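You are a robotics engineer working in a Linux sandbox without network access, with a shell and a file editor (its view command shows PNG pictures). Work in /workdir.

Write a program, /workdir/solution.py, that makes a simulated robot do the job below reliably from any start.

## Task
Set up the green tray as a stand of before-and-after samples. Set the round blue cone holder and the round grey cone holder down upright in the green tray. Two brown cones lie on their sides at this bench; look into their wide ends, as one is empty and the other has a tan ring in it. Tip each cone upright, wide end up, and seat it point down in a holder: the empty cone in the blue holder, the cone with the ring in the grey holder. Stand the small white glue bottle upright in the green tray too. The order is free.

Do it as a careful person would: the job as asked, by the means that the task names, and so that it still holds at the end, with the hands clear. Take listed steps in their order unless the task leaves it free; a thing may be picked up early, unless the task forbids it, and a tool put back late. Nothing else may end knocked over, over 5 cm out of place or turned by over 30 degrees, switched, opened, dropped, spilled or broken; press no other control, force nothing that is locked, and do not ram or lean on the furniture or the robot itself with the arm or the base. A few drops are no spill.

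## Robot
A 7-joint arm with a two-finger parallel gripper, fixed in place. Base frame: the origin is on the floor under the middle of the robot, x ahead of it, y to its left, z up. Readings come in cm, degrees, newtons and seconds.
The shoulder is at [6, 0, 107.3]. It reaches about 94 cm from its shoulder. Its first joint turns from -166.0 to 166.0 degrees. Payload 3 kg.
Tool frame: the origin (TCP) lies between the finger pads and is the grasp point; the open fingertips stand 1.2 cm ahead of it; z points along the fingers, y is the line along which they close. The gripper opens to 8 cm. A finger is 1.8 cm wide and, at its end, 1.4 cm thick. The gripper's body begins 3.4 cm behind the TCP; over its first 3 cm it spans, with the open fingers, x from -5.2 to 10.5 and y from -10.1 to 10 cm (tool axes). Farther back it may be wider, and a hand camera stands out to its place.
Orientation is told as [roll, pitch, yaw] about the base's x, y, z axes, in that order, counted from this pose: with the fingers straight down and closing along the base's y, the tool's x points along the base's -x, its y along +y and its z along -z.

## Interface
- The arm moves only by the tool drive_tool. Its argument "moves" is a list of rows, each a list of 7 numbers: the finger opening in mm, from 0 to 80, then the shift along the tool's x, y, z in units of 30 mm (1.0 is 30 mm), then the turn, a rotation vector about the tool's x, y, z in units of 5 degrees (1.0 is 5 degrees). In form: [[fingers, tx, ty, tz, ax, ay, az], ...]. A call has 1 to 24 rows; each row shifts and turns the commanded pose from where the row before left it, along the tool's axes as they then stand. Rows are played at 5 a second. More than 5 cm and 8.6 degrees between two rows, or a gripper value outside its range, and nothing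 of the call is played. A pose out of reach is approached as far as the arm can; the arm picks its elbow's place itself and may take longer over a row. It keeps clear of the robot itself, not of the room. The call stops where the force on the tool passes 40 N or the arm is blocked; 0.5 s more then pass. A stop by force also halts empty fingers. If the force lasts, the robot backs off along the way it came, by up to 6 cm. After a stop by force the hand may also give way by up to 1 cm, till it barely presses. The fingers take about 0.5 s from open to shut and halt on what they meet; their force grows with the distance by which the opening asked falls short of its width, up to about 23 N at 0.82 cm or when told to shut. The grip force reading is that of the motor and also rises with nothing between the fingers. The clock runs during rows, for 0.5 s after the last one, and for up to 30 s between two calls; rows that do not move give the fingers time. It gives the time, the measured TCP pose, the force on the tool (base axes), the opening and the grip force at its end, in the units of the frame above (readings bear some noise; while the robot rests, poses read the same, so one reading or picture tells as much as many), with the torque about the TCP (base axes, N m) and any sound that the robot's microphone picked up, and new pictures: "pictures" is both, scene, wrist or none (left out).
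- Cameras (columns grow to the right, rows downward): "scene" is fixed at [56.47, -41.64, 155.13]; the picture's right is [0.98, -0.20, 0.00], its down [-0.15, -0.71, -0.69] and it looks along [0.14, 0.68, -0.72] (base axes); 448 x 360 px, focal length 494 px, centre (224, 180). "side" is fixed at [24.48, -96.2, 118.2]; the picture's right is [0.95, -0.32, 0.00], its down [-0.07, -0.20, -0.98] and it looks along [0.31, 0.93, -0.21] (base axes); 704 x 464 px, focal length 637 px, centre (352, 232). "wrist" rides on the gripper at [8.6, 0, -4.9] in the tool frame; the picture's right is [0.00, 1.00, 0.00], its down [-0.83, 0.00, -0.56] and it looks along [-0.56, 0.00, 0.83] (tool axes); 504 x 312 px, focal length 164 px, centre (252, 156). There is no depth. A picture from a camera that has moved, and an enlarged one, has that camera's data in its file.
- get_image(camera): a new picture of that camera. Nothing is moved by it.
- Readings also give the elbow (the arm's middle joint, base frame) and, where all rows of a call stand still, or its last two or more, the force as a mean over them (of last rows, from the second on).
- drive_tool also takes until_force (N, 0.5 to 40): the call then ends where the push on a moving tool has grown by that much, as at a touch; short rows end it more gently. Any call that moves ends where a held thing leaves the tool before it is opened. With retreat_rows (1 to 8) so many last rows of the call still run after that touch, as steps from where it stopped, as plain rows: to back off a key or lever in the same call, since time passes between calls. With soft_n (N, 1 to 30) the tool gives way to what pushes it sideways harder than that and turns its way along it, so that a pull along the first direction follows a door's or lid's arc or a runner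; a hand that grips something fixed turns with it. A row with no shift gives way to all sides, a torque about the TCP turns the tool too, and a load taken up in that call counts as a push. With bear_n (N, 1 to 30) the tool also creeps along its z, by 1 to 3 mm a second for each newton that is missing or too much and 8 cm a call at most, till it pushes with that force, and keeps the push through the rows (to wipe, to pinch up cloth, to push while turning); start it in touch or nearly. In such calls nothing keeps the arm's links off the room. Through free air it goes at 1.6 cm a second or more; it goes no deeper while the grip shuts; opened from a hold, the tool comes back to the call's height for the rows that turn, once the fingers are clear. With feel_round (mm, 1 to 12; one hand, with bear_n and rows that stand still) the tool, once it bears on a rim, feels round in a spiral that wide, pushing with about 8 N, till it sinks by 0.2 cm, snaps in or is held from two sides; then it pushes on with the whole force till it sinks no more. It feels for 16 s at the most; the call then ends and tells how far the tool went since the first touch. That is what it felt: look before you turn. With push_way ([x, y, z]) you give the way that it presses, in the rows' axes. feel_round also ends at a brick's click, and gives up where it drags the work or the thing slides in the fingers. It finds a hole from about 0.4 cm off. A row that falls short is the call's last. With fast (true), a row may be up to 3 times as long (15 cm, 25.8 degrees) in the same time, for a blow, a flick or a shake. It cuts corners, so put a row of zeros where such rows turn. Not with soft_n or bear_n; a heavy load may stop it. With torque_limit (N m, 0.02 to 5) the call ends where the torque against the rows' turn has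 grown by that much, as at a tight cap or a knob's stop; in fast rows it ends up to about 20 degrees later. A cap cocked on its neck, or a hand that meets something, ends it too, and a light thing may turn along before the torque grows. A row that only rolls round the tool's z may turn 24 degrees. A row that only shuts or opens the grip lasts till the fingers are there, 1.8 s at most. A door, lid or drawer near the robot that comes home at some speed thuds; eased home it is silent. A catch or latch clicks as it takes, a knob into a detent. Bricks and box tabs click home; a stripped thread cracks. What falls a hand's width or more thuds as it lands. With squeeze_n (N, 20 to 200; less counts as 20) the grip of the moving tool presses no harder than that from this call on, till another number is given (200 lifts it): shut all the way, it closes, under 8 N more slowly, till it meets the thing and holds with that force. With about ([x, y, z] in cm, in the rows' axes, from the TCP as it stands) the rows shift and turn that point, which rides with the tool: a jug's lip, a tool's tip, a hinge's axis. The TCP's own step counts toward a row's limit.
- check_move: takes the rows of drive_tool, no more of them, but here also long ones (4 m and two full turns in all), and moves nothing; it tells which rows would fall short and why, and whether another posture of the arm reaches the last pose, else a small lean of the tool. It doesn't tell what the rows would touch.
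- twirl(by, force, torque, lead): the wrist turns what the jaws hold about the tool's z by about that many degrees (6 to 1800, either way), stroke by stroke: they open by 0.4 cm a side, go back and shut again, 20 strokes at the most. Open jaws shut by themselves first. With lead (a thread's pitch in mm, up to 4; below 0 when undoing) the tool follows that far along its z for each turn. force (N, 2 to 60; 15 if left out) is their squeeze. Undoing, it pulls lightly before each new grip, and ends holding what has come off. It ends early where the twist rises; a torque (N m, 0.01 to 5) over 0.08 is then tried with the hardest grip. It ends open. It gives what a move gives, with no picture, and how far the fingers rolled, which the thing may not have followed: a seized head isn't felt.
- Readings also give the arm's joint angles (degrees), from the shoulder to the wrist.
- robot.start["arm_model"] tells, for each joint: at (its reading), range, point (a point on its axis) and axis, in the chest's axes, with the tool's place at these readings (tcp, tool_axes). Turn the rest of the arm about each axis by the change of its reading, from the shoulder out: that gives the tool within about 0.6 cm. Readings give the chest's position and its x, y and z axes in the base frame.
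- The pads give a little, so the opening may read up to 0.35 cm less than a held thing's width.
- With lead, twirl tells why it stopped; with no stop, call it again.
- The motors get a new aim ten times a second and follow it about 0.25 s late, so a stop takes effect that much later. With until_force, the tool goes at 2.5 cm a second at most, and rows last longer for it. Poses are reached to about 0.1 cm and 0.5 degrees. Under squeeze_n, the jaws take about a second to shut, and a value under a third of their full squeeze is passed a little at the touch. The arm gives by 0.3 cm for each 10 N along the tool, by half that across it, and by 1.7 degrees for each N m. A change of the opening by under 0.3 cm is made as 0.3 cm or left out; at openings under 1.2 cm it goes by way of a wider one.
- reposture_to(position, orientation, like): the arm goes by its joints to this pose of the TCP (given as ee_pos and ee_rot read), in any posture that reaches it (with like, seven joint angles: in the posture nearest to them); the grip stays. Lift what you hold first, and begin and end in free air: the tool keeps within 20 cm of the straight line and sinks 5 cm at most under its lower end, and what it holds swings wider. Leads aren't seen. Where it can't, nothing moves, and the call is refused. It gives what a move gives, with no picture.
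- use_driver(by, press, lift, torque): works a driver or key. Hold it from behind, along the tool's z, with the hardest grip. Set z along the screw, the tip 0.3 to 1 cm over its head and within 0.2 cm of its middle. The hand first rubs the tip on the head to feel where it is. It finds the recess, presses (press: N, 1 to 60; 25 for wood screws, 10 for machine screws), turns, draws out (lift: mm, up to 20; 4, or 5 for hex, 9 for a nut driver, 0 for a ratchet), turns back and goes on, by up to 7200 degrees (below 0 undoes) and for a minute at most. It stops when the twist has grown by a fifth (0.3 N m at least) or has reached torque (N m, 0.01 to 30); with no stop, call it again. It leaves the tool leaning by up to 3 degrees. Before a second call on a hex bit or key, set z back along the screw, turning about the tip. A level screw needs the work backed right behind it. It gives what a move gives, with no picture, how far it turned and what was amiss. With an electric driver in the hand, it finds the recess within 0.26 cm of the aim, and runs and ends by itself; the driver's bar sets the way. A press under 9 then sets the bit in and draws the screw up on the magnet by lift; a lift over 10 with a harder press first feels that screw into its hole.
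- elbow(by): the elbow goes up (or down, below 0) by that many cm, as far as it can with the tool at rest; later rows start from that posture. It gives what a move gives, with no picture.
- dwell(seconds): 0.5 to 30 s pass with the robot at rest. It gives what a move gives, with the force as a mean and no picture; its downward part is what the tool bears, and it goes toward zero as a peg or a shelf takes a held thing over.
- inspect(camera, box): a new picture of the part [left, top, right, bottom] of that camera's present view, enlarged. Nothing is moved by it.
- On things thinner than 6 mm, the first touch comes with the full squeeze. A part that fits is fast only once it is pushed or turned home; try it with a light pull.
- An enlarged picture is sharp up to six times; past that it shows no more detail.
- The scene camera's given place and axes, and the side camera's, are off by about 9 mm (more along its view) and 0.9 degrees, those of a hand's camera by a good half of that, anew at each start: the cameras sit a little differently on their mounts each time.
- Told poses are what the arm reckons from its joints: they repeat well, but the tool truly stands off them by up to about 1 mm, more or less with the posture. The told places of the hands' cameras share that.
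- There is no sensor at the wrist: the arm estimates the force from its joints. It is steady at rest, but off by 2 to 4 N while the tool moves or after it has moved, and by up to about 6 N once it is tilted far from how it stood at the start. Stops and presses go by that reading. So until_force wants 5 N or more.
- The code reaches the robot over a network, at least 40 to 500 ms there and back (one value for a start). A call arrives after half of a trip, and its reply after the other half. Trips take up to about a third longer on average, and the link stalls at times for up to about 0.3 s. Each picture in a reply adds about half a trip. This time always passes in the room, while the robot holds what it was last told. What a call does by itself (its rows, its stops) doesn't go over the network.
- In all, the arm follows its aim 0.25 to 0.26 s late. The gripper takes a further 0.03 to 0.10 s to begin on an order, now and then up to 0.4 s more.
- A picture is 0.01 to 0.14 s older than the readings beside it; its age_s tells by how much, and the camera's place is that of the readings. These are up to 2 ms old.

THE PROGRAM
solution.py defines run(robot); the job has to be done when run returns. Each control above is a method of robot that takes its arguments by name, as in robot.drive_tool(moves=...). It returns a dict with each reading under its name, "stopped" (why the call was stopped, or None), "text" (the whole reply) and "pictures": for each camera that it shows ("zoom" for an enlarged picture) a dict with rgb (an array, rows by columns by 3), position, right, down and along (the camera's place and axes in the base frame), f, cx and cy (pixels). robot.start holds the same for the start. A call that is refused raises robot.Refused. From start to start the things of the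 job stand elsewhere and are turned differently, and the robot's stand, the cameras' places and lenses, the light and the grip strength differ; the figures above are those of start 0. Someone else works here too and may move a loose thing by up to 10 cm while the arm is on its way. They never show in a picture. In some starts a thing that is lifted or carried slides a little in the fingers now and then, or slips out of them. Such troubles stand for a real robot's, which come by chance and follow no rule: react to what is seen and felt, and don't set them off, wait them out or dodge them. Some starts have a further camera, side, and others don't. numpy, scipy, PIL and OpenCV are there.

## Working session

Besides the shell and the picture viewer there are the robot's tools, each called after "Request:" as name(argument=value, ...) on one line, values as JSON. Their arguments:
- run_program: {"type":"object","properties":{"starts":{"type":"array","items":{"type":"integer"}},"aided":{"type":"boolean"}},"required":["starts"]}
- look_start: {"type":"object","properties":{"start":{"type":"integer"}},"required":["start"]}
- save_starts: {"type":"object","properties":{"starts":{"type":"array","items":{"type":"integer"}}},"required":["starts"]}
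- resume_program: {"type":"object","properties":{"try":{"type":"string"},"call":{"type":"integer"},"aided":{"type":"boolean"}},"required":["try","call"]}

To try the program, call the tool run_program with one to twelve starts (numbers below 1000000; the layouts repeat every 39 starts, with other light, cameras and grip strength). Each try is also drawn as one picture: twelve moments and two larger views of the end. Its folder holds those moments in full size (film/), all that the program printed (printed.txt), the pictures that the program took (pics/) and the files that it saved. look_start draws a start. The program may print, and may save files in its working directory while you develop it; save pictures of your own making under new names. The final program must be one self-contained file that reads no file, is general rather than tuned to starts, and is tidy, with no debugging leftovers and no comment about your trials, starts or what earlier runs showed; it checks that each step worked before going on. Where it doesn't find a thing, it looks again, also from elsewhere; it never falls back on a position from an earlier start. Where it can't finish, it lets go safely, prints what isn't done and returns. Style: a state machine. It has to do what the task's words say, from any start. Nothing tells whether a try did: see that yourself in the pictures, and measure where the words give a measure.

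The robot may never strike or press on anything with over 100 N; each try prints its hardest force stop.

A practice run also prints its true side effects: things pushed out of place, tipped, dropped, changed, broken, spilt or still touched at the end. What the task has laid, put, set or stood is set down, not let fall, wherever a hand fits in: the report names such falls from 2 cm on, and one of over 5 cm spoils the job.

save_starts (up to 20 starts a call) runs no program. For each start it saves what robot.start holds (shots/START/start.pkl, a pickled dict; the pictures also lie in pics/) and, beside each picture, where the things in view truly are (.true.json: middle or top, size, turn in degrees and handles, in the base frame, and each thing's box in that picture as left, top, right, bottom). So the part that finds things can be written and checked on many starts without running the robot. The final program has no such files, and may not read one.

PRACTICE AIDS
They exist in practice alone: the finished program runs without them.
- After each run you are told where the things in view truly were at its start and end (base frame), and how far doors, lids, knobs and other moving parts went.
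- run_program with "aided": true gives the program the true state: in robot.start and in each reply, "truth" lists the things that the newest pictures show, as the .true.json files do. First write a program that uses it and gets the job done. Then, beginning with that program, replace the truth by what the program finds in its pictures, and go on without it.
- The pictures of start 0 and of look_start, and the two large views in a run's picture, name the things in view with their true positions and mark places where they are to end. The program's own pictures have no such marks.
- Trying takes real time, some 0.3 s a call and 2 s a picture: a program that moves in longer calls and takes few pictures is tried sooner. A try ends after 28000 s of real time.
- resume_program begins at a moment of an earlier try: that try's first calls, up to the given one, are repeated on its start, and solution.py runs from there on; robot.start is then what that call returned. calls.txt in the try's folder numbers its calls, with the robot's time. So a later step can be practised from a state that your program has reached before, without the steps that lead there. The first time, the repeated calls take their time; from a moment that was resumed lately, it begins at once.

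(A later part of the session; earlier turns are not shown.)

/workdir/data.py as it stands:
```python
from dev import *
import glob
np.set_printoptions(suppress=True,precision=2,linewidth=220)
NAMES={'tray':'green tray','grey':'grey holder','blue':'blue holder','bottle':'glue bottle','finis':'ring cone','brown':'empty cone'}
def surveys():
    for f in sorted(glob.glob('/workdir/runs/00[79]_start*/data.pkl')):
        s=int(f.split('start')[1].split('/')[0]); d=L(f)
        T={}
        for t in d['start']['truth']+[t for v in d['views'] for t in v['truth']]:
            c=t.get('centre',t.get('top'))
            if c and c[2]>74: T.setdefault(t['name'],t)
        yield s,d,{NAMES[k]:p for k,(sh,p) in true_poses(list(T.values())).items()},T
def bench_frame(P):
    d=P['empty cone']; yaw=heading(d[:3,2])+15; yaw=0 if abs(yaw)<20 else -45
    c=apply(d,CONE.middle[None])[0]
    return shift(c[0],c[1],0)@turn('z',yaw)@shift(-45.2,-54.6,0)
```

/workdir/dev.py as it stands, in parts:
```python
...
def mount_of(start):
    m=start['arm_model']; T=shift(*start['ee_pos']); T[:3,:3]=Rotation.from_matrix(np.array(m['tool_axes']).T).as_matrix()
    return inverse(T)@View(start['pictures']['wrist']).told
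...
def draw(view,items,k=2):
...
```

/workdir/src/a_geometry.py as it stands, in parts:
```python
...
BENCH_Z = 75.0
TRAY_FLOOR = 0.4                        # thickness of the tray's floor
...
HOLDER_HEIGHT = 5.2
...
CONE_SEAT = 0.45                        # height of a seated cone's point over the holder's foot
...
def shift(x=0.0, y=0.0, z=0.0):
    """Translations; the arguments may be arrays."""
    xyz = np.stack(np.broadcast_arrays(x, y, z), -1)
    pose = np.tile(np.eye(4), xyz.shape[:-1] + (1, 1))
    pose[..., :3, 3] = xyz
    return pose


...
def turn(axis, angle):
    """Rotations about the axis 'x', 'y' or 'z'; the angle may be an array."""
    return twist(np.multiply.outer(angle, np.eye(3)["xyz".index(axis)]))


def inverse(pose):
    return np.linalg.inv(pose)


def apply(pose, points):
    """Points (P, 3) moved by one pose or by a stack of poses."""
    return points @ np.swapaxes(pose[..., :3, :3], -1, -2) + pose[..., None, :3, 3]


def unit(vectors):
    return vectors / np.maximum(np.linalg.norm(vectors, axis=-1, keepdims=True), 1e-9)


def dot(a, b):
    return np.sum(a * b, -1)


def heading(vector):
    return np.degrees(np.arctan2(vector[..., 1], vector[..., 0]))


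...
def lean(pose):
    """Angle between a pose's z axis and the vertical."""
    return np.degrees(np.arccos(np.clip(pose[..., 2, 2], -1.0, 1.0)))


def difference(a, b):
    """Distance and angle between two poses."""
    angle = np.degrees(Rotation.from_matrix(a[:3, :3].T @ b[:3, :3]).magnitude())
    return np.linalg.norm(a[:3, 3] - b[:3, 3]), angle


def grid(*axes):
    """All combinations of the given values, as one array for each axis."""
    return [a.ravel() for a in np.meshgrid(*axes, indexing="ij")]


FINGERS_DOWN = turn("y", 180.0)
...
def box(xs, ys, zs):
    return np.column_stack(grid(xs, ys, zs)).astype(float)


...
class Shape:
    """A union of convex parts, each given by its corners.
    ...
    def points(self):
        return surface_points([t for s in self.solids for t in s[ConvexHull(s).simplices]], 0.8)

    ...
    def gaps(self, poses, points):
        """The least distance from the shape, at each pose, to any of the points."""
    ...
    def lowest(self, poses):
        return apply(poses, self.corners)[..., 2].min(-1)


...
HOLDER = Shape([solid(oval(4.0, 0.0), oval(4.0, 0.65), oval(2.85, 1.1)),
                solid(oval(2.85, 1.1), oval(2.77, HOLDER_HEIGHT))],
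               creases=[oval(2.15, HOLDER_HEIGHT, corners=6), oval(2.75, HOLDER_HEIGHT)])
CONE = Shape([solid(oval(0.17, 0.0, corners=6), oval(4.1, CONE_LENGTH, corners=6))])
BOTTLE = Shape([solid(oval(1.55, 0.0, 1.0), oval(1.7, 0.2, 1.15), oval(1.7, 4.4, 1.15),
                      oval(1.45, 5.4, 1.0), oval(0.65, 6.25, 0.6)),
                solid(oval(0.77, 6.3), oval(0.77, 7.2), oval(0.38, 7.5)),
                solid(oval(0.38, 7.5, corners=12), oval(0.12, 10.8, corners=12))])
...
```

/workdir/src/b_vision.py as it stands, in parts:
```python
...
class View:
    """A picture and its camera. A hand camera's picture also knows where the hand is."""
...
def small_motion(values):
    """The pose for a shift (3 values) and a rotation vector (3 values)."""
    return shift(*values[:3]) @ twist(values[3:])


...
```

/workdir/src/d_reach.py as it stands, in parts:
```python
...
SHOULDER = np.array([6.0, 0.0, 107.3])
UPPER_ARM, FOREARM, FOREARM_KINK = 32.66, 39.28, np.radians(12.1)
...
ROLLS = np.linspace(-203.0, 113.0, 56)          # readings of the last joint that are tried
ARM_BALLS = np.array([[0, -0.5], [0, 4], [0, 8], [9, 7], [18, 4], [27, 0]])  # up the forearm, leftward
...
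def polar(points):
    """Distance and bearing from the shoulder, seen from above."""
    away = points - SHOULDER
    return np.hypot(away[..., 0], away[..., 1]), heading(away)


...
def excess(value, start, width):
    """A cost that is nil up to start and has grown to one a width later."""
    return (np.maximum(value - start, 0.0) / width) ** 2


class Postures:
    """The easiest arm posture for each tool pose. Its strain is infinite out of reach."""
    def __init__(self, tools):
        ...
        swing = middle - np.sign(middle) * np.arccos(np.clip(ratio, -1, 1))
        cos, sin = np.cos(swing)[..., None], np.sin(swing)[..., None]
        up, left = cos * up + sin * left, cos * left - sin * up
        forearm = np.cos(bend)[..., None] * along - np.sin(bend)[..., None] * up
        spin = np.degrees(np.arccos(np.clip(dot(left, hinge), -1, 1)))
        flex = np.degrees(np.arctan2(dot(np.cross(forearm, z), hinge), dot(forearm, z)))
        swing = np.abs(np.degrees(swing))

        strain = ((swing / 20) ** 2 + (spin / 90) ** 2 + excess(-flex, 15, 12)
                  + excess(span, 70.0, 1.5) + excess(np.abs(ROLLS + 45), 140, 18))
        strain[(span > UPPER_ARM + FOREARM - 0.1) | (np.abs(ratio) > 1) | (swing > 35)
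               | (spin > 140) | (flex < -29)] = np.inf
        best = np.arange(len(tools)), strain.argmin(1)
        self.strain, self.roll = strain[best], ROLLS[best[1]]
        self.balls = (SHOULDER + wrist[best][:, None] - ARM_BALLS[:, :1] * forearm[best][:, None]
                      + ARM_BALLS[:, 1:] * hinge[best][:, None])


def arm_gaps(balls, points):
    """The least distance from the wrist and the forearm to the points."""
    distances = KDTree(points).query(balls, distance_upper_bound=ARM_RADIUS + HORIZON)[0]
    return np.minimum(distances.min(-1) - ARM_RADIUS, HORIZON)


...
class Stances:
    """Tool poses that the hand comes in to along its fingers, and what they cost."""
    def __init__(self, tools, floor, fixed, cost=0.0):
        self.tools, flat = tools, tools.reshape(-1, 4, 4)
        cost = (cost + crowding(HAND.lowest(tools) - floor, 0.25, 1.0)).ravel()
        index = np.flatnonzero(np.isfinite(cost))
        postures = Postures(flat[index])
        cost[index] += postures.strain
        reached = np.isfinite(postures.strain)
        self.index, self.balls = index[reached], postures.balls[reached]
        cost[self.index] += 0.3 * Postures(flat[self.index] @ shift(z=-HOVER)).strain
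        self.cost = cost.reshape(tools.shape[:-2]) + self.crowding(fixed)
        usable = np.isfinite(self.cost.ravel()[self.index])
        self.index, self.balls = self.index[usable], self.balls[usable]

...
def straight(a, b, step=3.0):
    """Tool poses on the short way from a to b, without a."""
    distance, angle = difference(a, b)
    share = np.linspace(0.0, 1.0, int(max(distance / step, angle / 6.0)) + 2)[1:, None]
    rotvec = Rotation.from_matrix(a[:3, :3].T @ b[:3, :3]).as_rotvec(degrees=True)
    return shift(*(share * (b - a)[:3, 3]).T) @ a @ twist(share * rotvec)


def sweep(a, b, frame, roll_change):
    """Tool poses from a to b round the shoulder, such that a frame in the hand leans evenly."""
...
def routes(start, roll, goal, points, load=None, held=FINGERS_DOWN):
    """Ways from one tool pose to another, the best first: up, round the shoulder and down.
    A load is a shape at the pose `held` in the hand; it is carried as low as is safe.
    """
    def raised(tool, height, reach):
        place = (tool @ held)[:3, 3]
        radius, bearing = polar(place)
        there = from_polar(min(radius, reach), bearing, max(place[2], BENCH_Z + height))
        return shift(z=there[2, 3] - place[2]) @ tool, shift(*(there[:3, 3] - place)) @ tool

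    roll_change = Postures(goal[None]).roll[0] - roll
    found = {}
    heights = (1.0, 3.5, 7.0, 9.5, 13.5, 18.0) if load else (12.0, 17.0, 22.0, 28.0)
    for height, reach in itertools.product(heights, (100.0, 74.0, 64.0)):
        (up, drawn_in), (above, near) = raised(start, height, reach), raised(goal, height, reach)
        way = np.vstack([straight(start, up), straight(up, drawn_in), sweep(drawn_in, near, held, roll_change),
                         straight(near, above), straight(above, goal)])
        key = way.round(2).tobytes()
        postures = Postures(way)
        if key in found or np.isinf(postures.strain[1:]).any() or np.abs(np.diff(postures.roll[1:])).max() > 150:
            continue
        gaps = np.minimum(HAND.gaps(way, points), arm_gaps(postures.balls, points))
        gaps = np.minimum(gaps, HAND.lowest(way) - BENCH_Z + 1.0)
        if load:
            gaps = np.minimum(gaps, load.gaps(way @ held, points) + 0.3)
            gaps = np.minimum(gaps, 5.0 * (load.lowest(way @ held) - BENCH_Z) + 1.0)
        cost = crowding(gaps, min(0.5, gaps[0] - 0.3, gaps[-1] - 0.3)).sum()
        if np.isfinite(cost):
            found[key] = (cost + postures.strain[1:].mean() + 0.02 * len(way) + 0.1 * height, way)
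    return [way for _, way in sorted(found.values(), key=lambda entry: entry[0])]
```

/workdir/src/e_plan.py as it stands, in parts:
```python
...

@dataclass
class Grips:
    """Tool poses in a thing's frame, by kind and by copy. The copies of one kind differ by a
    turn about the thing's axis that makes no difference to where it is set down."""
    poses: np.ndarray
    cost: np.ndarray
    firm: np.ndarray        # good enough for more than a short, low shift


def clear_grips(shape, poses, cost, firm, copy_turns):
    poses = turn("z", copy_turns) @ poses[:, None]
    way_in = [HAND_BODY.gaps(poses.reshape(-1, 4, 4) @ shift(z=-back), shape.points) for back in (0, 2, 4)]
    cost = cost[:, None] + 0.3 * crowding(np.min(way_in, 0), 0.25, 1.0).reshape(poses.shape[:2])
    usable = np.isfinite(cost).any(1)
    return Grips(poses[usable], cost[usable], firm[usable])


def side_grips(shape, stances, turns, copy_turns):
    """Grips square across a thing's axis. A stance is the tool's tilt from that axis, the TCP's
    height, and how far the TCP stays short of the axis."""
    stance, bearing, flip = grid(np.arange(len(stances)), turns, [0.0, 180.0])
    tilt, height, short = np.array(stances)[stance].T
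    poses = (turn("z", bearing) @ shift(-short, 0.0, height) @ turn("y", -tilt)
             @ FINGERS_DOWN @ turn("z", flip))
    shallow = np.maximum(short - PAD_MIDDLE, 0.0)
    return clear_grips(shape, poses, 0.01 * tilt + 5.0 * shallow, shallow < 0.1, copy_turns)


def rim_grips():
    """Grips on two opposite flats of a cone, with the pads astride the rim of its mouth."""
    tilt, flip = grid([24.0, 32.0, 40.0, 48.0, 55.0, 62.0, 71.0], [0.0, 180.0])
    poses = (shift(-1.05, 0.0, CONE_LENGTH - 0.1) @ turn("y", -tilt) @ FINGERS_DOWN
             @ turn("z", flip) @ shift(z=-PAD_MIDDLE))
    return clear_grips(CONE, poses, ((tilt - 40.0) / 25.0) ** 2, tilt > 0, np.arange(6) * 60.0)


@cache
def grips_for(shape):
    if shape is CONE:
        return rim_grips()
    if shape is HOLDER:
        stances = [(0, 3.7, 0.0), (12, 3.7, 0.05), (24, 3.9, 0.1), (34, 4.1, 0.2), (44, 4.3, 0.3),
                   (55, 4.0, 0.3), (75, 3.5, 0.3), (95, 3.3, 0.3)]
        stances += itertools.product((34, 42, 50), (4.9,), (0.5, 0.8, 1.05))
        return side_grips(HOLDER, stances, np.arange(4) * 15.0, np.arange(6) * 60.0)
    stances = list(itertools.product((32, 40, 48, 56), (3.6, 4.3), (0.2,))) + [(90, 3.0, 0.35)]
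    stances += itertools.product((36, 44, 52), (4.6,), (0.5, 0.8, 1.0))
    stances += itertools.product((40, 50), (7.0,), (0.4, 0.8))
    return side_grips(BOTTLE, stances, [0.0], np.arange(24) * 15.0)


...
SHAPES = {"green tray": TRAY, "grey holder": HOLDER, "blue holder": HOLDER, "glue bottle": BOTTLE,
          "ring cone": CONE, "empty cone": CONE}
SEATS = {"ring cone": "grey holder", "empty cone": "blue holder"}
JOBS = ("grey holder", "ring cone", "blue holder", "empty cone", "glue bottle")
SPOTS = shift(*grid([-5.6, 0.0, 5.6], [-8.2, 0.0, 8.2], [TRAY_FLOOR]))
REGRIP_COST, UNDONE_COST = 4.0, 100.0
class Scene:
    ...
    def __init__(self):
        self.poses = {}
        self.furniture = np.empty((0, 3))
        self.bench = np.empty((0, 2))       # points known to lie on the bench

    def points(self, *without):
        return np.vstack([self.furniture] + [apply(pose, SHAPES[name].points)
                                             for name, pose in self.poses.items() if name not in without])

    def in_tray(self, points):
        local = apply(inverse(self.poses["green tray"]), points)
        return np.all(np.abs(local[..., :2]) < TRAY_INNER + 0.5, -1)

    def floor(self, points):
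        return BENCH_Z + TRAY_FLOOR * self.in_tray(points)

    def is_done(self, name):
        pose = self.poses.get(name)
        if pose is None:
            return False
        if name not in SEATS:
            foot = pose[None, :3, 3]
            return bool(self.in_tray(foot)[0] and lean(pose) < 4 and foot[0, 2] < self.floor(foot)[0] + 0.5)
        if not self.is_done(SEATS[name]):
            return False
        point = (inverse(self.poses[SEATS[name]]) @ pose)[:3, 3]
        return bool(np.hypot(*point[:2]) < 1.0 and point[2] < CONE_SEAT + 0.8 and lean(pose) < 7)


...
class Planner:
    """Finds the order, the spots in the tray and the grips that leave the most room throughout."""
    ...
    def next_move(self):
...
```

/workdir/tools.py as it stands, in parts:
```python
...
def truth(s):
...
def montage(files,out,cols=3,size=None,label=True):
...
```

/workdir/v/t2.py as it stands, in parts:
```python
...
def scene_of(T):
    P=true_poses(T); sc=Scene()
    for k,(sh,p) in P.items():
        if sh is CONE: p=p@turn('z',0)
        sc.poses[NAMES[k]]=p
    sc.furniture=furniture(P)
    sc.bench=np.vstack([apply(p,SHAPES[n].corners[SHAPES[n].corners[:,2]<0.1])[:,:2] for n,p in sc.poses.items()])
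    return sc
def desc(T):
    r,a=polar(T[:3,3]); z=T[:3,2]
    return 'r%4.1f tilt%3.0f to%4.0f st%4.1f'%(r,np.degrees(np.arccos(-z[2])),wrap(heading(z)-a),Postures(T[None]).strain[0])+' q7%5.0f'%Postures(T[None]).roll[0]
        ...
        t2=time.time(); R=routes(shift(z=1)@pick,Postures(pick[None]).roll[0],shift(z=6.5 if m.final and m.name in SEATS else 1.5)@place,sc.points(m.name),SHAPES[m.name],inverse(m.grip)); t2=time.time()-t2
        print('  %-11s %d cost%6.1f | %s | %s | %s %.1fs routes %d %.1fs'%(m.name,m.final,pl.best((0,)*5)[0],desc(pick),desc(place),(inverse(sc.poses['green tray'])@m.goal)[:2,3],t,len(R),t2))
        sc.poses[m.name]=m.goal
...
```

```bash
cd /workdir; cat > v/p3.py <<'E'
import sys,time; sys.path.insert(0,'/workdir')
from data import *
print(open('exp/cal.py').read()[:1500])
ims=[]
def pad(g,side):
    ys=side*(g/2+0.07+np.array([0,1.33]))
    return Shape([box([-0.87,0.87],ys,[-0.6,1.17])])
for s,d,P,T in surveys():
    if s not in (39,44,49,50): continue
    mount=mount_of(d['start']); print(s,d['delta'],d['start']['opening'])
    v=View(d['views'][1]['fing'],mount); v.camera=v.told@small_motion(np.array(d['delta']))
    v.rgb=(255*(v.rgb/255.)**0.6).astype(np.uint8)
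    ims.append(draw(v,[(pad(8,sd),v.tool) for sd in(-1,1)],1.5))
montage(ims,'v/a.png',2)
E
python v/p3.py | tail -4
```

```text
39 [ 0.33  0.39 -1.04  0.15 -0.2  -0.6 ] 8.0
44 [ 0.87 -0.4  -1.38  0.02 -0.1   0.03] 8.0
49 [-0.49  0.05 -0.45 -0.17  0.41 -0.46] 8.0
50 [-0.1  -0.15 -0.09 -0.03 -0.18 -0.42] 7.99
```

View /workdir/v/a.png

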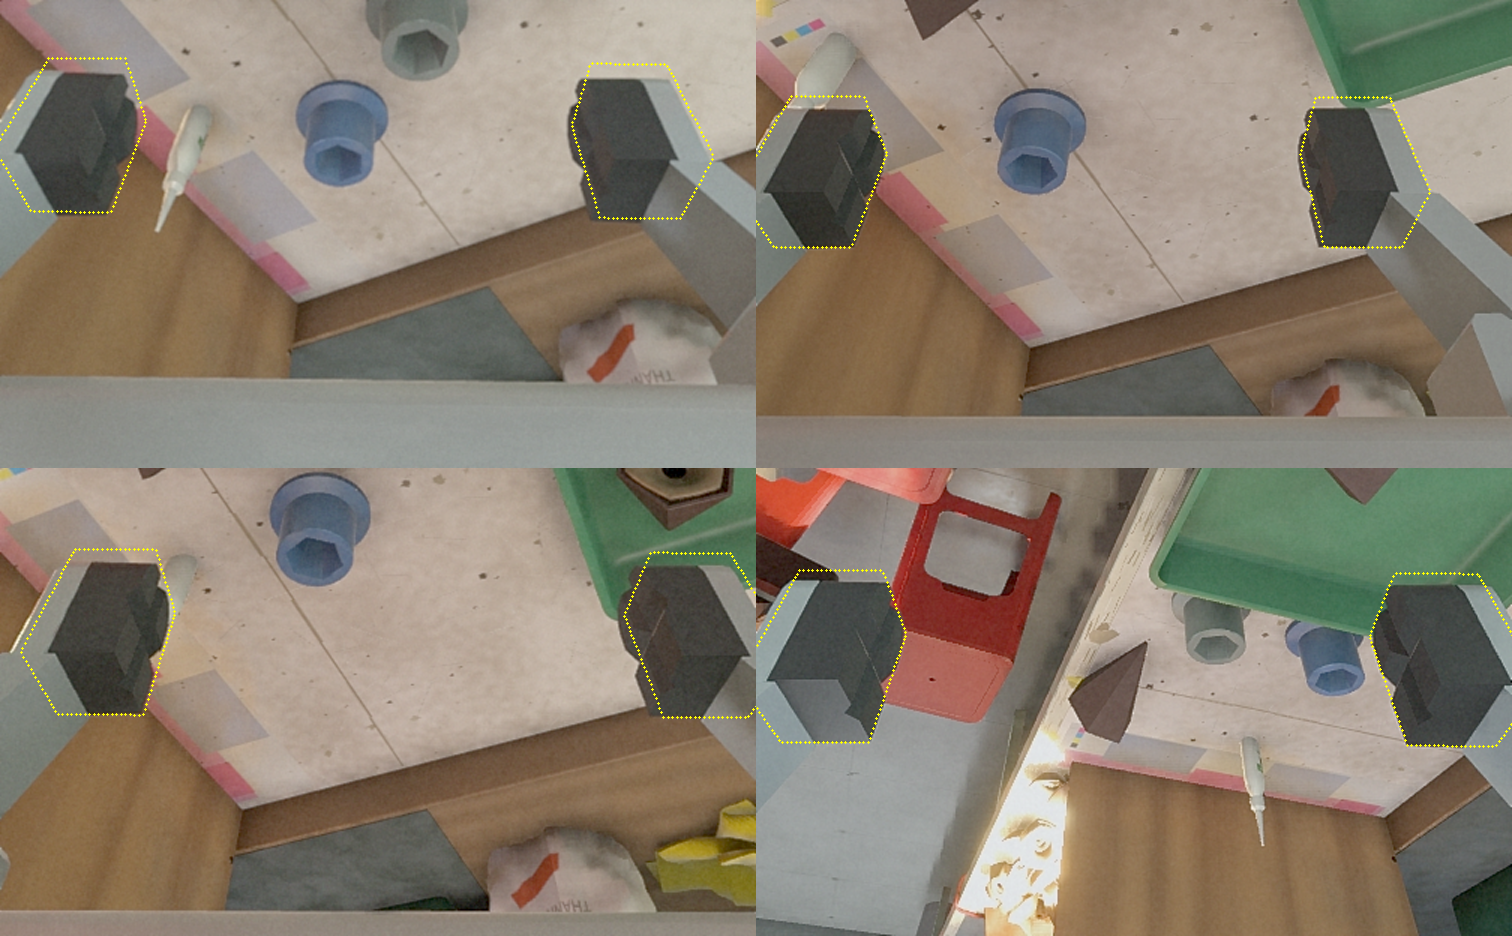

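```bash
cd /workdir; python - <<'E'
s=open('src/d_reach.py').read()
i=s.index("        strain = ((swing / 20)"); j=s.index("def arm_gaps")
s=s[:i]+'''        strain = ((swing / 20) ** 2 + (spin / 80) ** 2 + excess(-flex, 12, 12) + excess(span, 70.0, 1.5)
                  + excess(np.abs(ROLLS + 45), 0, 300) + excess(np.abs(ROLLS + 45), 140, 18))
        strain[(span > UPPER_ARM + FOREARM - 0.1) | (np.abs(ratio) > 1) | (swing > 70)
               | (spin > 155) | (flex < -32)] = np.inf
        row, best = np.arange(len(tools))[:, None], strain.argmin(1)[:, None]
        self.strain, self.roll = strain.min(1), ROLLS[best[:, 0]]

        # The arm picks its own posture, so the balls cover those near the easiest as well.
        near = np.clip(best + np.array([-12, -6, 0, 6, 12]), 0, len(ROLLS) - 1)
        near = np.where(np.isfinite(strain[row, near]), near, best)
        wrist, forearm, hinge = (vectors[row, near][:, :, None] for vectors in (wrist, forearm, hinge))
        balls = SHOULDER + wrist - ARM_BALLS[:, :1] * forearm + ARM_BALLS[:, 1:] * hinge
        self.balls = balls.reshape(len(tools), near.shape[1] * len(ARM_BALLS), 3)


'''+s[j:]
s=s.replace('''        cost[index] += postures.strain
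        reached = np.isfinite(postures.strain)
''','''        reached = postures.strain < 6.0
        cost[index] += np.where(reached, postures.strain, np.inf)
''')
s=s.replace("cost + postures.strain[1:].mean()","cost + np.minimum(postures.strain[1:], 8.0).mean()")
s=s.replace("if key in found or np.isinf(postures.strain[1:]).any() or np.abs(np.diff(postures.roll[1:])).max() > 150:","if key in found or np.isinf(postures.strain[1:]).any():")
s=s.replace('''        key = way.round(2).tobytes()
        postures = Postures(way)
''','''        key, postures = way.round(2).tobytes(), Postures(way)
''')
s=s.replace('''    distance, angle = difference(a, b)
    share''','''    distance, angle = difference(a, b)
    if distance + angle < 1e-6:
        return np.empty((0, 4, 4))
    share''')
open('src/d_reach.py','w').write(s)
s=open('src/e_plan.py').read()
s=s.replace('''    return clear_grips(shape, poses, 0.01 * tilt + 5.0 * shallow, shallow < 0.1, copy_turns)''','''    grips = clear_grips(shape, poses, 0.01 * tilt + 5.0 * shallow, shallow < 0.1, copy_turns)
    askew = np.radians(heading(grips.poses[..., :3, 1]) - 90.0)
    grips.cost += 0.8 * np.sin(askew * flats / 2) ** 2
    return grips''')
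s=s.replace("def side_grips(shape, stances, turns, copy_turns):","def side_grips(shape, flats, stances, turns, copy_turns):")
s=s.replace('''    """Grips square across a thing's axis. A stance is the tool's tilt from that axis, the TCP's
    height, and how far the TCP stays short of the axis."""''','''    """Grips square across a thing's axis, best on its flats. A stance is the tool's tilt from that
    axis, the TCP's height, and how far the TCP stays short of the axis."""''')
s=s.replace("side_grips(HOLDER, stances","side_grips(HOLDER, 6, stances").replace("side_grips(BOTTLE, stances","side_grips(BOTTLE, 2, stances")
open('src/e_plan.py','w').write(s)
E
cat > v/all.sh <<'E'
export OMP_NUM_THREADS=1
(python v/t2.py $(seq 0 19) > v/o1.txt 2>&1 &  python v/t2.py $(seq 20 38) > v/o2.txt 2>&1; wait); cat v/o1.txt v/o2.txt | awk '/^==/{printf "\n%s:",$3; first=1; next} /cost/{if(first){match($0,/cost *[0-9.]+/); printf " %s",substr($0,RSTART,RLENGTH); first=0}; printf " %s%s%s",$1,($3=="0"?"*":""),($0~/routes 0/?"!NOROUTE":""); next} {printf " %s",$0}'
E
bash v/all.sh
```

```text
 /workdir/v/t2.py:23: RuntimeWarning: invalid value encountered in arccos   return 'r%4.1f tilt%3.0f to%4.0f st%4.1f'%(r,np.degrees(np.arccos(-z[2])),wrap(heading(z)-a),Postures(T[None]).strain[0])+' q7%5.0f'%Postures(T[None]).roll[0]
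0: cost  15.6 grey ring glue* glue blue empty
1: cost  18.0 grey ring glue* glue blue empty
2: cost   7.8 grey ring glue blue empty
3: cost   7.8 grey ring glue blue empty!NOROUTE
4: cost  14.5 grey ring blue empty glue!NOROUTE
5: cost  13.3 grey ring glue blue*!NOROUTE blue empty
6: cost   9.6 grey ring glue!NOROUTE blue empty
7: cost  15.0 grey ring blue empty glue!NOROUTE
8: cost  20.3 grey ring glue blue*!NOROUTE blue empty!NOROUTE
9: cost  17.8 grey ring blue* blue empty glue
10: cost  11.9 grey ring glue blue empty
11: cost  10.2 grey ring glue!NOROUTE blue empty
12: cost  10.1 grey ring glue blue empty
13: cost   9.8 grey ring glue blue empty
14: cost  16.2 grey ring glue blue*!NOROUTE blue empty
15: cost  17.8 grey ring glue blue* blue empty!NOROUTE
16: cost  13.3 grey ring glue blue empty
17: cost   9.7 grey ring glue blue empty
18: cost  17.8 grey ring blue* blue empty glue
19: cost  11.1 grey ring glue blue empty
20: cost   8.3 grey ring glue blue empty
21: cost  11.0 grey ring glue blue empty
22: cost  12.4 grey ring glue!NOROUTE blue empty
23: cost  18.5 glue grey ring blue* blue empty!NOROUTE
24: cost  16.4 grey ring glue* glue blue empty
25: cost  12.9 grey ring glue* glue blue empty
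26: cost  11.1 glue grey ring blue empty
27: cost  13.2 grey ring glue blue empty
28: cost   7.3 grey ring glue blue empty
29: cost  19.0 grey ring glue blue*!NOROUTE blue empty
30: cost  10.4 grey ring glue blue empty
31: cost 112.2 grey ring blue*!NOROUTE blue empty    none; undone ['glue bottle']
32: cost   9.2 grey ring glue blue empty
33: cost  12.1 grey ring glue blue empty
34: cost   8.0 grey ring glue blue empty
35: cost  17.4 grey ring glue* glue blue* blue empty!NOROUTE
36: cost  17.7 grey ring glue blue* blue empty
37: cost   9.5 grey ring glue blue empty
38: cost  16.7 grey ring glue blue*!NOROUTE blue empty
```

```bash
cd /workdir; cat > v/t3.py <<'E'
import sys; sys.path.insert(0,'/workdir'); sys.path.insert(0,'/workdir/v')
from t2 import *
for s in map(int,sys.argv[1:]):
    sc=scene_of(truth(s))
    for k in range(9):
        m=Planner(sc).next_move()
        if m is None: break
        pick=sc.poses[m.name]@m.grip; place=m.goal@m.grip; a=shift(z=1)@pick; b=shift(z=6.5 if m.final and m.name in SEATS else 1.5)@place
        r0=Postures(pick[None]).roll[0]
        R=routes(a,r0,b,sc.points(m.name),SHAPES[m.name],inverse(m.grip))
        if not R:
            print(s,m.name,desc(pick),'|',desc(place))
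            w=sweep(shift(z=7)@a,shift(z=7)@b,inverse(m.grip),Postures(b[None]).roll[0]-r0); P=Postures(w)
            print('   ',' '.join('%.0f/%.0f'%(x,y) for x,y in zip(P.strain,P.roll)))
        sc.poses[m.name]=m.goal
E
python v/t3.py 3 4 5 6 8 22 2>&1 | cut -c1-400
```

```text
3 empty cone r66.4 tilt 51 to 103 st 0.5 q7    4 | r71.1 tilt 24 to 121 st 0.2 q7 -134
    0/10 0/10 0/10 0/4 0/4 0/4 1/-2 1/-2 inf/-203 inf/-203 inf/-203 inf/-203 2/-19 1/-25 0/-31 0/-36 0/-42 0/-42 0/-48 0/-54 0/-59 0/-65 0/-71 0/-77 0/-82 0/-88 0/-94 0/-100 0/-105 0/-111 0/-111 0/-117 0/-123 0/-128
4 glue bottle r90.0 tilt 48 to  -7 st 1.7 q7 -157 | r62.5 tilt 48 to 105 st 0.4 q7   38
    0/-134 0/-117 1/-105 1/-100 1/-94 1/-88 1/-88 0/-82 1/-82 2/-77 inf/-203 inf/-203 inf/-203 inf/-203 inf/-203 inf/-203 inf/-203 inf/-203 inf/-203 inf/-203 inf/-203 inf/-203 inf/-203 inf/-203 inf/-203 inf/-203 inf/-203 inf/-203 inf/-203 inf/-203 inf/-203 2/38 0/38 0/38 0/38 0/44 0/44
5 blue holder r89.2 tilt 44 to   6 st 1.2 q7 -192 | r75.9 tilt 44 to  61 st 0.7 q7   67
    0/-180 0/-157 0/-140 0/-128 0/-117 0/-111 0/-105 1/-100 1/-100 2/-94 inf/-203 inf/-203 inf/-203 inf/-203 inf/-203 inf/-203 inf/-203 inf/-203 inf/-203 inf/-203 inf/-203 inf/-203 inf/-203 inf/-203 inf/-203 inf/-203 inf/-203 inf/-203 inf/-203 inf/-203 inf/-203 inf/-203 inf/-203 inf/-203 inf/-203 inf/-203 inf/-203 inf/-203 inf/-203 inf/-203 inf/-203 inf/-203 inf/-203 inf/-203 1/67 0/67 1/67 1/67 1
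6 glue bottle r77.1 tilt 48 to -72 st 0.6 q7  -65 | r70.0 tilt 48 to  90 st 0.5 q7   50
    0/-65 0/-65 1/-65 inf/-203 inf/-203 inf/-203 inf/-203 inf/-203 inf/-203 inf/-203 inf/-203 inf/-203 inf/-203 inf/-203 inf/-203 inf/-203 inf/-203 inf/-203 inf/-203 inf/-203 inf/-203 inf/-203 inf/-203 0/50 1/50 0/56 0/56
8 blue holder r90.2 tilt 50 to  -6 st 1.7 q7 -157 | r77.0 tilt 50 to  49 st 1.2 q7   61
    0/-134 0/-123 1/-111 1/-105 1/-100 1/-100 2/-100 inf/-203 inf/-203 inf/-203 inf/-203 inf/-203 inf/-203 inf/-203 inf/-203 inf/-203 inf/-203 inf/-203 inf/-203 inf/-203 inf/-203 inf/-203 inf/-203 inf/-203 inf/-203 inf/-203 inf/-203 inf/-203 inf/-203 inf/-203 inf/-203 inf/-203 inf/-203 inf/-203 inf/-203 inf/-203 inf/-203 inf/-203 inf/-203 inf/-203 inf/-203 inf/-203 inf/-203 inf/-203 2/73 1/67 1/67
8 empty cone r66.4 tilt 51 to 103 st 0.5 q7    4 | r71.1 tilt 24 to 121 st 0.2 q7 -134
    0/10 0/10 0/10 0/4 0/4 0/4 1/-2 1/-2 inf/-203 inf/-203 inf/-203 inf/-203 2/-19 1/-25 0/-31 0/-36 0/-42 0/-42 0/-48 0/-54 0/-59 0/-65 0/-71 0/-77 0/-82 0/-88 0/-94 0/-100 0/-105 0/-111 0/-111 0/-117 0/-123 0/-128
22 glue bottle r80.5 tilt 56 to -42 st 1.5 q7  -59 | r66.4 tilt 56 to  90 st 0.6 q7   44
    1/-65 1/-65 1/-65 1/-65 1/-65 1/-65 3/-71 inf/-203 inf/-203 inf/-203 inf/-203 inf/-203 inf/-203 inf/-203 inf/-203 inf/-203 inf/-203 inf/-203 inf/-203 inf/-203 inf/-203 inf/-203 inf/-203 inf/-203 inf/-203 inf/-203 inf/-203 1/50 1/50 1/50 1/50 1/50
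```

```bash
cd /workdir; python - <<'E'
s=open('src/d_reach.py').read()
s=s.replace('''        self.index, self.balls = index[reached], postures.balls[reached]
''','''        self.index, self.balls = index[reached], postures.balls[reached]
        self.roll = np.zeros(tools.shape[:-2])
        self.roll.flat[index] = postures.roll
''')
s=s.replace('''    roll_change = Postures(goal[None]).roll[0] - roll
    found = {}
''','''    roll_change = Postures(goal[None]).roll[0] - roll
    found = {}
''')
s=s.replace('''    return [way for _, way in sorted(found.values(), key=lambda entry: entry[0])]''','''    return [way for _, way in sorted(found.values(), key=lambda entry: entry[0])]


def viewpoints(target, direction, mount, points, distance=14.0):
    """Tool poses whose camera looks at a target from about a direction, the best first."""
    bearing, tilt, spin = grid(np.arange(0.0, 360.0, 30.0), [0.0, 15.0, 30.0], np.arange(0.0, 360.0, 30.0))
    tools = (shift(*target) @ turn("z", bearing) @ turn("y", -tilt) @ FINGERS_DOWN @ turn("z", spin)
             @ shift(2.0, 0.0, -distance))[(tilt > 0) | (bearing == 0)]
    off = np.degrees(np.arccos(np.clip(unit((tools @ mount)[:, :3, 3] - target) @ unit(direction), -1, 1)))
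    cost = Stances(tools, BENCH_Z + 4.0, points, (off / 20) ** 2 + (180.0 - lean(tools)) / 40).cost
    return tools[np.argsort(cost)[:np.isfinite(cost).sum()]]''')
open('src/d_reach.py','w').write(s)

s=open('src/e_plan.py').read()
i=s.index("@dataclass\nclass Move:")
s=s[:i]+'''@dataclass
class Move:
    """Take a thing with a grip (the tool in its frame) and set it down at a goal."""
    name: str
    grip: np.ndarray
    goal: np.ndarray

    @property
    def over_goal(self):
        """The tool's pose before it lowers the thing; an upright cone has to clear its holder."""
        seating = self.name in SEATS and lean(self.goal) < 30
        return shift(z=HOLDER_HEIGHT + 1.0 if seating else 1.5) @ self.goal @ self.grip


class Options:
    """The ways to pick one thing up and to set it down at any of some targets."""

    def __init__(self, scene, name, targets, fixed, any_grip=False):
        self.scene, self.name, self.targets, self.grips = scene, name, targets, grips_for(SHAPES[name])
        pose = scene.poses[name]
        tools = pose @ self.grips.poses
        self.picks = Stances(tools, scene.floor(pose[None, :3, 3]), fixed, self.grips.cost + scene.doubt(tools))
        tools = targets[:, None, None] @ self.grips.poses
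        cost = np.where(self.grips.firm | any_grip, 0.0, np.inf)[:, None] + scene.doubt(tools)
        self.places = Stances(tools, scene.floor(targets[:, :3, 3])[:, None, None], fixed, cost)

    def crowding(self, other, pose):
        """What the picks and the places cost more with another thing at that pose."""
        points = apply(pose, SHAPES[other].points)
        places = self.places.crowding(points)
        if other != SEATS.get(self.name):
            places += crowding(SHAPES[self.name].gaps(self.targets, points), 0.8, 3.0)[:, None, None]
        return self.picks.crowding(points), places

    def best_move(self, picks, places):
        """The cheapest pair of a pick and a place that has a route between them."""
        rolling = np.abs(self.picks.roll[:, :, None] - self.places.roll[:, :, None])
        cost = picks[:, :, None] + places[:, :, None] + 0.008 * rolling
        points = self.scene.points(self.name)
        for _ in range(6):
            target, kind, pick, place = np.unravel_index(cost.argmin(), cost.shape)
            if np.isinf(cost[target, kind, pick, place]):
                break
            grip = self.grips.poses[kind, pick]
            move = Move(self.name, grip, self.places.tools[target, kind, place] @ inverse(grip))
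            if routes(shift(z=LIFT) @ self.picks.tools[kind, pick], self.picks.roll[kind, pick],
                      move.over_goal, points, SHAPES[self.name], inverse(grip)):
                return move
            cost += 1.0 * ((np.abs(self.picks.roll - self.picks.roll[kind, pick]) < 45)[:, :, None]
                           & (np.abs(self.places.roll - self.places.roll[target, kind, place]) < 45)[:, :, None])
            cost[target, kind, pick, place] = np.inf
        return None


class Planner:
    """Finds the order, the spots in the tray and the grips that leave the most room throughout."""

    def __init__(self, scene, given_up=()):
        self.scene = scene
        self.names = [name for name in JOBS if name in scene.poses]
        self.open = [name for name in self.names if not scene.is_done(name)
                     and all(n in scene.poses and n not in given_up for n in (name, SEATS.get(name, name)))]
        fixed = scene.points(*self.open)

        # A thing's place 0 is where it is; a cone's place n + 1 is the seat in its holder's place n.
        self.places, self.options = {}, {}
        for name in self.names:
            targets = np.empty((0, 4, 4))
            if name in self.open:
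                targets = self.places[SEATS[name]] @ shift(z=CONE_SEAT) if name in SEATS else scene.spots()
                self.options[name] = Options(scene, name, targets, fixed)
            self.places[name] = np.vstack([scene.poses[name][None], targets])
        self.crowding, self.least_cost = cache(self.crowding), cache(self.least_cost)

    def crowding(self, name, other, place):
        return self.options[name].crowding(other, self.places[other][place])

    def costs(self, name, state):
        """The costs of picks and places, with each thing at the place that the state gives."""
        picks, places = self.options[name].picks.cost, self.options[name].places.cost
        for other, place in zip(self.names, state):
            if other != name:
                more = self.crowding(name, other, place)
                picks, places = picks + more[0], places + more[1]
        return picks, places

    def steps(self, state):
        """Each possible next step: the cost to the job's end, the thing, its target, and if it goes direct."""
        at = dict(zip(self.names, state))
        waiting = [name for name in self.open if at[name] == 0]
        for name in waiting:
            if SEATS.get(name) in waiting:
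                continue
            picks, places = self.costs(name, state)
            direct = (picks.min(1) + places.min(2)).min(1)
            regripped = picks.min() + REGRIP_COST + places.min((1, 2))
            for target in [at[SEATS[name]]] if name in SEATS else range(len(direct)):
                if np.isfinite(regripped[target]):
                    rest = self.least_cost(tuple({**at, name: target + 1}.values()))
                    yield direct[target] + rest, name, target, True
                    yield regripped[target] + rest, name, target, False

    def least_cost(self, state):
        waiting = sum(name in self.open and place == 0 for name, place in zip(self.names, state))
        return min([UNDONE_COST * waiting] + [step[0] for step in self.steps(state)])

    def next_move(self):
        state = (0,) * len(self.names)
        shifted = set()
        for cost, name, target, direct in sorted(self.steps(state)):
            if np.isinf(cost) or (name in shifted and not direct):
                continue
            picks, places = self.costs(name, state)
            if direct:
                only = np.where(np.arange(len(places)) == target, 0.0, np.inf)[:, None, None]
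                move = self.options[name].best_move(picks, places + only)
            else:
                shifted.add(name)
                move = self.shift_move(name, places[target].min(1))
            if move:
                return move
        return None

    def shift_move(self, name, onward):
        """Set a thing down on free bench, where it can be gripped well for the way on."""
        targets, cost = self.scene.free_places(name)
        if not len(targets):
            return None
        options = Options(self.scene, name, targets, self.scene.points(name), any_grip=True)
        places = options.places.cost
        cost = cost + ((places + options.grips.cost).min(2) + onward).min(1)
        return options.best_move(options.picks.cost, places + cost[:, None, None])


def set_downs(scene, move):
    """Ways to set down a thing that is in the hand: as planned if that still fits, else at
    another good place, else back on the bench."""
    name, shape = move.name, SHAPES[move.name]
    if name not in SEATS:
        goals = (scene.spots()[:, None] @ turn("z", np.arange(6) * 60.0)).reshape(-1, 4, 4)
        planned = lean(move.goal) < 30 and scene.in_tray(move.goal[None, :3, 3])[0]
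    else:
        goals = np.empty((0, 4, 4))
        if scene.is_done(SEATS[name]):
            goals = scene.poses[SEATS[name]] @ shift(z=CONE_SEAT) @ turn("z", np.arange(6) * 60.0)
        planned = lean(move.goal) < 30
    cost = np.array([np.dot(difference(goal, move.goal), [0.2, 0.02]) for goal in goals])
    if not planned:
        goals, cost = move.goal[None], np.zeros(1)
    resorts, more = scene.free_places(name)
    goals, cost = np.vstack([goals, resorts]), np.concatenate([cost, more + 20.0])
    tools = goals @ move.grip
    cost += crowding(shape.gaps(goals, scene.points(name, SEATS.get(name))), 0.6, 2.0) + scene.doubt(tools)
    cost = Stances(tools, scene.floor(goals[:, :3, 3]), scene.points(name), cost).cost
    return [replace(move, goal=goal) for goal in goals[np.argsort(cost)[:np.isfinite(cost).sum()]]]
'''
s=s.replace('''        self.bench = np.empty((0, 2))       # points known to lie on the bench
''','''        self.bench = np.empty((0, 2))       # points known to lie on the bench
        self.failures = []                  # tool poses that did not work out

    def doubt(self, tools):
        """What tool poses cost more for being like those that failed."""
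        cost = np.zeros(tools.shape[:-2])
        for failed in self.failures:
            local = inverse(failed) @ tools
            cost += 4.0 * ((np.linalg.norm(local[..., :3, 3], axis=-1) < 2.0)
                           & (np.trace(local, axis1=-2, axis2=-1) > 3.85))
        return cost

    def things(self, *without):
        return [(SHAPES[name], pose) for name, pose in self.poses.items() if name not in without]

    def middle(self, name):
        return apply(self.poses[name], SHAPES[name].middle[None])[0]
''')
s=s.replace('''        return np.vstack([self.furniture] + [apply(pose, SHAPES[name].points)
                                             for name, pose in self.poses.items() if name not in without])
''','''        return np.vstack([self.furniture] + [apply(pose, shape.points) for shape, pose in self.things(*without)])
''')
s=s.replace('''    def is_done(self, name):''','''    def spots(self):
        """Places for upright things in the tray, each turned to face the shoulder."""
        points = apply(self.poses["green tray"], SPOTS)
        return shift(*points.T) @ turn("z", polar(points)[1])

    def free_places(self, name):
        """Some poses on free bench for a thing to rest as it does now, and their costs."""
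        shape, pose, middle = SHAPES[name], self.poses[name], self.middle(name)
        edges = ConvexHull(self.bench).equations
        spots = middle + box(*[np.arange(-30.0, 30.1, 3.0)] * 2, [0.0])
        spots = spots[((spots[:, :2] @ edges[:, :2].T + edges[:, 2]).max(1) < -1.0) & ~self.in_tray(spots)]
        turns = [0.0] if lean(pose) < 10 else np.arange(-150.0, 181.0, 30.0)
        spot, angle = grid(np.arange(len(spots)), turns)
        places = (shift(*spots[spot].T) @ turn("z", angle) @ shift(*-middle)
                  @ shift(z=BENCH_Z - shape.lowest(pose)) @ pose)
        cost = (crowding(shape.gaps(places, self.points(name)), 1.5, 3.0) + excess(polar(spots[spot])[0], 76.0, 5.0)
                + 0.08 * np.linalg.norm(spots[spot] - middle, axis=1))
        order = np.argsort(cost)[:min(14 * len(turns), np.isfinite(cost).sum())]
        return places[order], cost[order]

    def is_done(self, name):''')
s=s.replace("SPOTS = shift(*grid([-5.6, 0.0, 5.6], [-8.2, 0.0, 8.2], [TRAY_FLOOR]))","SPOTS = box([-5.6, 0.0, 5.6], [-8.2, 0.0, 8.2], [TRAY_FLOOR])\nLIFT = 1.0")
s=s.replace('''"ring cone": CONE, "empty cone": CONE}''','''"ring cone": CONE, "empty cone": CONE, "first cone": CONE, "second cone": CONE}
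COLOURS = {"green tray": GREEN, "grey holder": GREY, "blue holder": BLUE, "glue bottle": WHITE,
           **{name: BROWN for name, shape in SHAPES.items() if shape is CONE}}''')
open('src/e_plan.py','w').write(s)
s=open('v/t2.py').read()
s=s.replace("shift(z=6.5 if m.final and m.name in SEATS else 1.5)@place","m.over_goal").replace("m.final,pl.best((0,)*5)[0]","sc.in_tray(m.goal[None,:3,3])[0],pl.least_cost((0,)*5)").replace("np.arccos(-z[2])","np.arccos(min(1,-z[2]))")
s=s.replace("        sc.poses[m.name]=m.goal\n","        sd=set_downs(sc,m)\n        if not sd or difference(sd[0].goal,m.goal)[0]>0.01 or difference(sd[0].goal,m.goal)[1]>1: print(' SETDOWN DIFFERS',len(sd) and '%.1f %.0f'%difference(sd[0].goal,m.goal))\n        sc.poses[m.name]=m.goal\n")
open('v/t2.py','w').write(s)
E
time bash v/all.sh
```

```text
0: cost  15.6 grey ring glue* glue blue empty
1: cost  18.0 grey ring glue* glue  SETDOWN DIFFERS 0.0 30 blue empty
2: cost   7.8 grey ring glue  SETDOWN DIFFERS 0.0 15 blue empty
3: cost   7.8 grey ring glue  SETDOWN DIFFERS 0.0 15 blue empty
4: cost  14.5 grey ring blue empty glue* glue  SETDOWN DIFFERS 34.9 84
5: cost  13.3 grey ring glue  SETDOWN DIFFERS 0.0 30 blue* blue empty
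6: cost   9.6 grey ring glue  SETDOWN DIFFERS 0.0 15 blue empty
7: cost  15.0 grey ring blue empty glue* glue  SETDOWN DIFFERS 37.5 72
8: cost  20.3 grey ring glue  SETDOWN DIFFERS 0.0 15 blue* blue empty
9: cost  17.8 grey ring blue* blue empty glue
10: cost  11.9 grey ring glue  SETDOWN DIFFERS 0.0 75 blue empty
11: cost  10.2 grey ring glue  SETDOWN DIFFERS 0.0 15 blue empty
12: cost  10.1 grey ring glue  SETDOWN DIFFERS 0.0 15 blue empty
13: cost   9.8 grey ring glue  SETDOWN DIFFERS 0.0 15 blue empty
14: cost  16.2 grey ring glue  SETDOWN DIFFERS 0.0 15 blue* blue empty
15: cost  17.8 grey ring glue  SETDOWN DIFFERS 0.0 15 blue* blue empty
16: cost  13.3 grey ring glue  SETDOWN DIFFERS 0.0 15 blue empty
17: cost   9.7 grey ring glue  SETDOWN DIFFERS 0.0 15 blue empty
18: cost  17.8 grey ring blue* blue empty glue  SETDOWN DIFFERS 0.0 15
19: cost  11.1 grey ring glue blue empty
20: cost   8.3 grey ring glue  SETDOWN DIFFERS 0.0 45 blue empty
21: cost  11.0 grey ring glue blue empty
22: cost  12.4 grey ring glue* glue blue empty
23: cost  18.5 glue  SETDOWN DIFFERS 0.0 45 grey ring blue* blue empty
24: cost  16.4 grey ring glue* glue  SETDOWN DIFFERS 0.0 15 blue empty
25: cost  12.9 grey ring glue* glue  SETDOWN DIFFERS 0.0 30 blue empty
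26: cost  11.1 glue  SETDOWN DIFFERS 5.6 11 grey ring blue empty
27: cost  13.2 grey ring glue  SETDOWN DIFFERS 0.0 30 blue empty
28: cost   7.3 grey ring glue  SETDOWN DIFFERS 0.0 15 blue empty
29: cost  19.0 grey ring glue blue* blue empty
30: cost  10.4 grey ring glue  SETDOWN DIFFERS 0.0 15 blue empty
31: cost 112.2 grey ring blue* blue empty    none; undone ['glue bottle']
32: cost   9.2 grey ring glue  SETDOWN DIFFERS 0.0 15 blue empty
33: cost  12.1 grey ring glue blue empty
34: cost   8.0 grey ring glue  SETDOWN DIFFERS 0.0 15 blue empty
35: cost  17.4 grey ring glue* glue blue* blue empty
36: cost  17.7 grey ring glue blue* blue empty
37: cost   9.5 grey ring glue blue empty
38: cost  16.7 grey ring glue  SETDOWN DIFFERS 0.0 15 blue* blue empty
real	2m24.785s
user	4m37.284s
sys	0m4.787s
```

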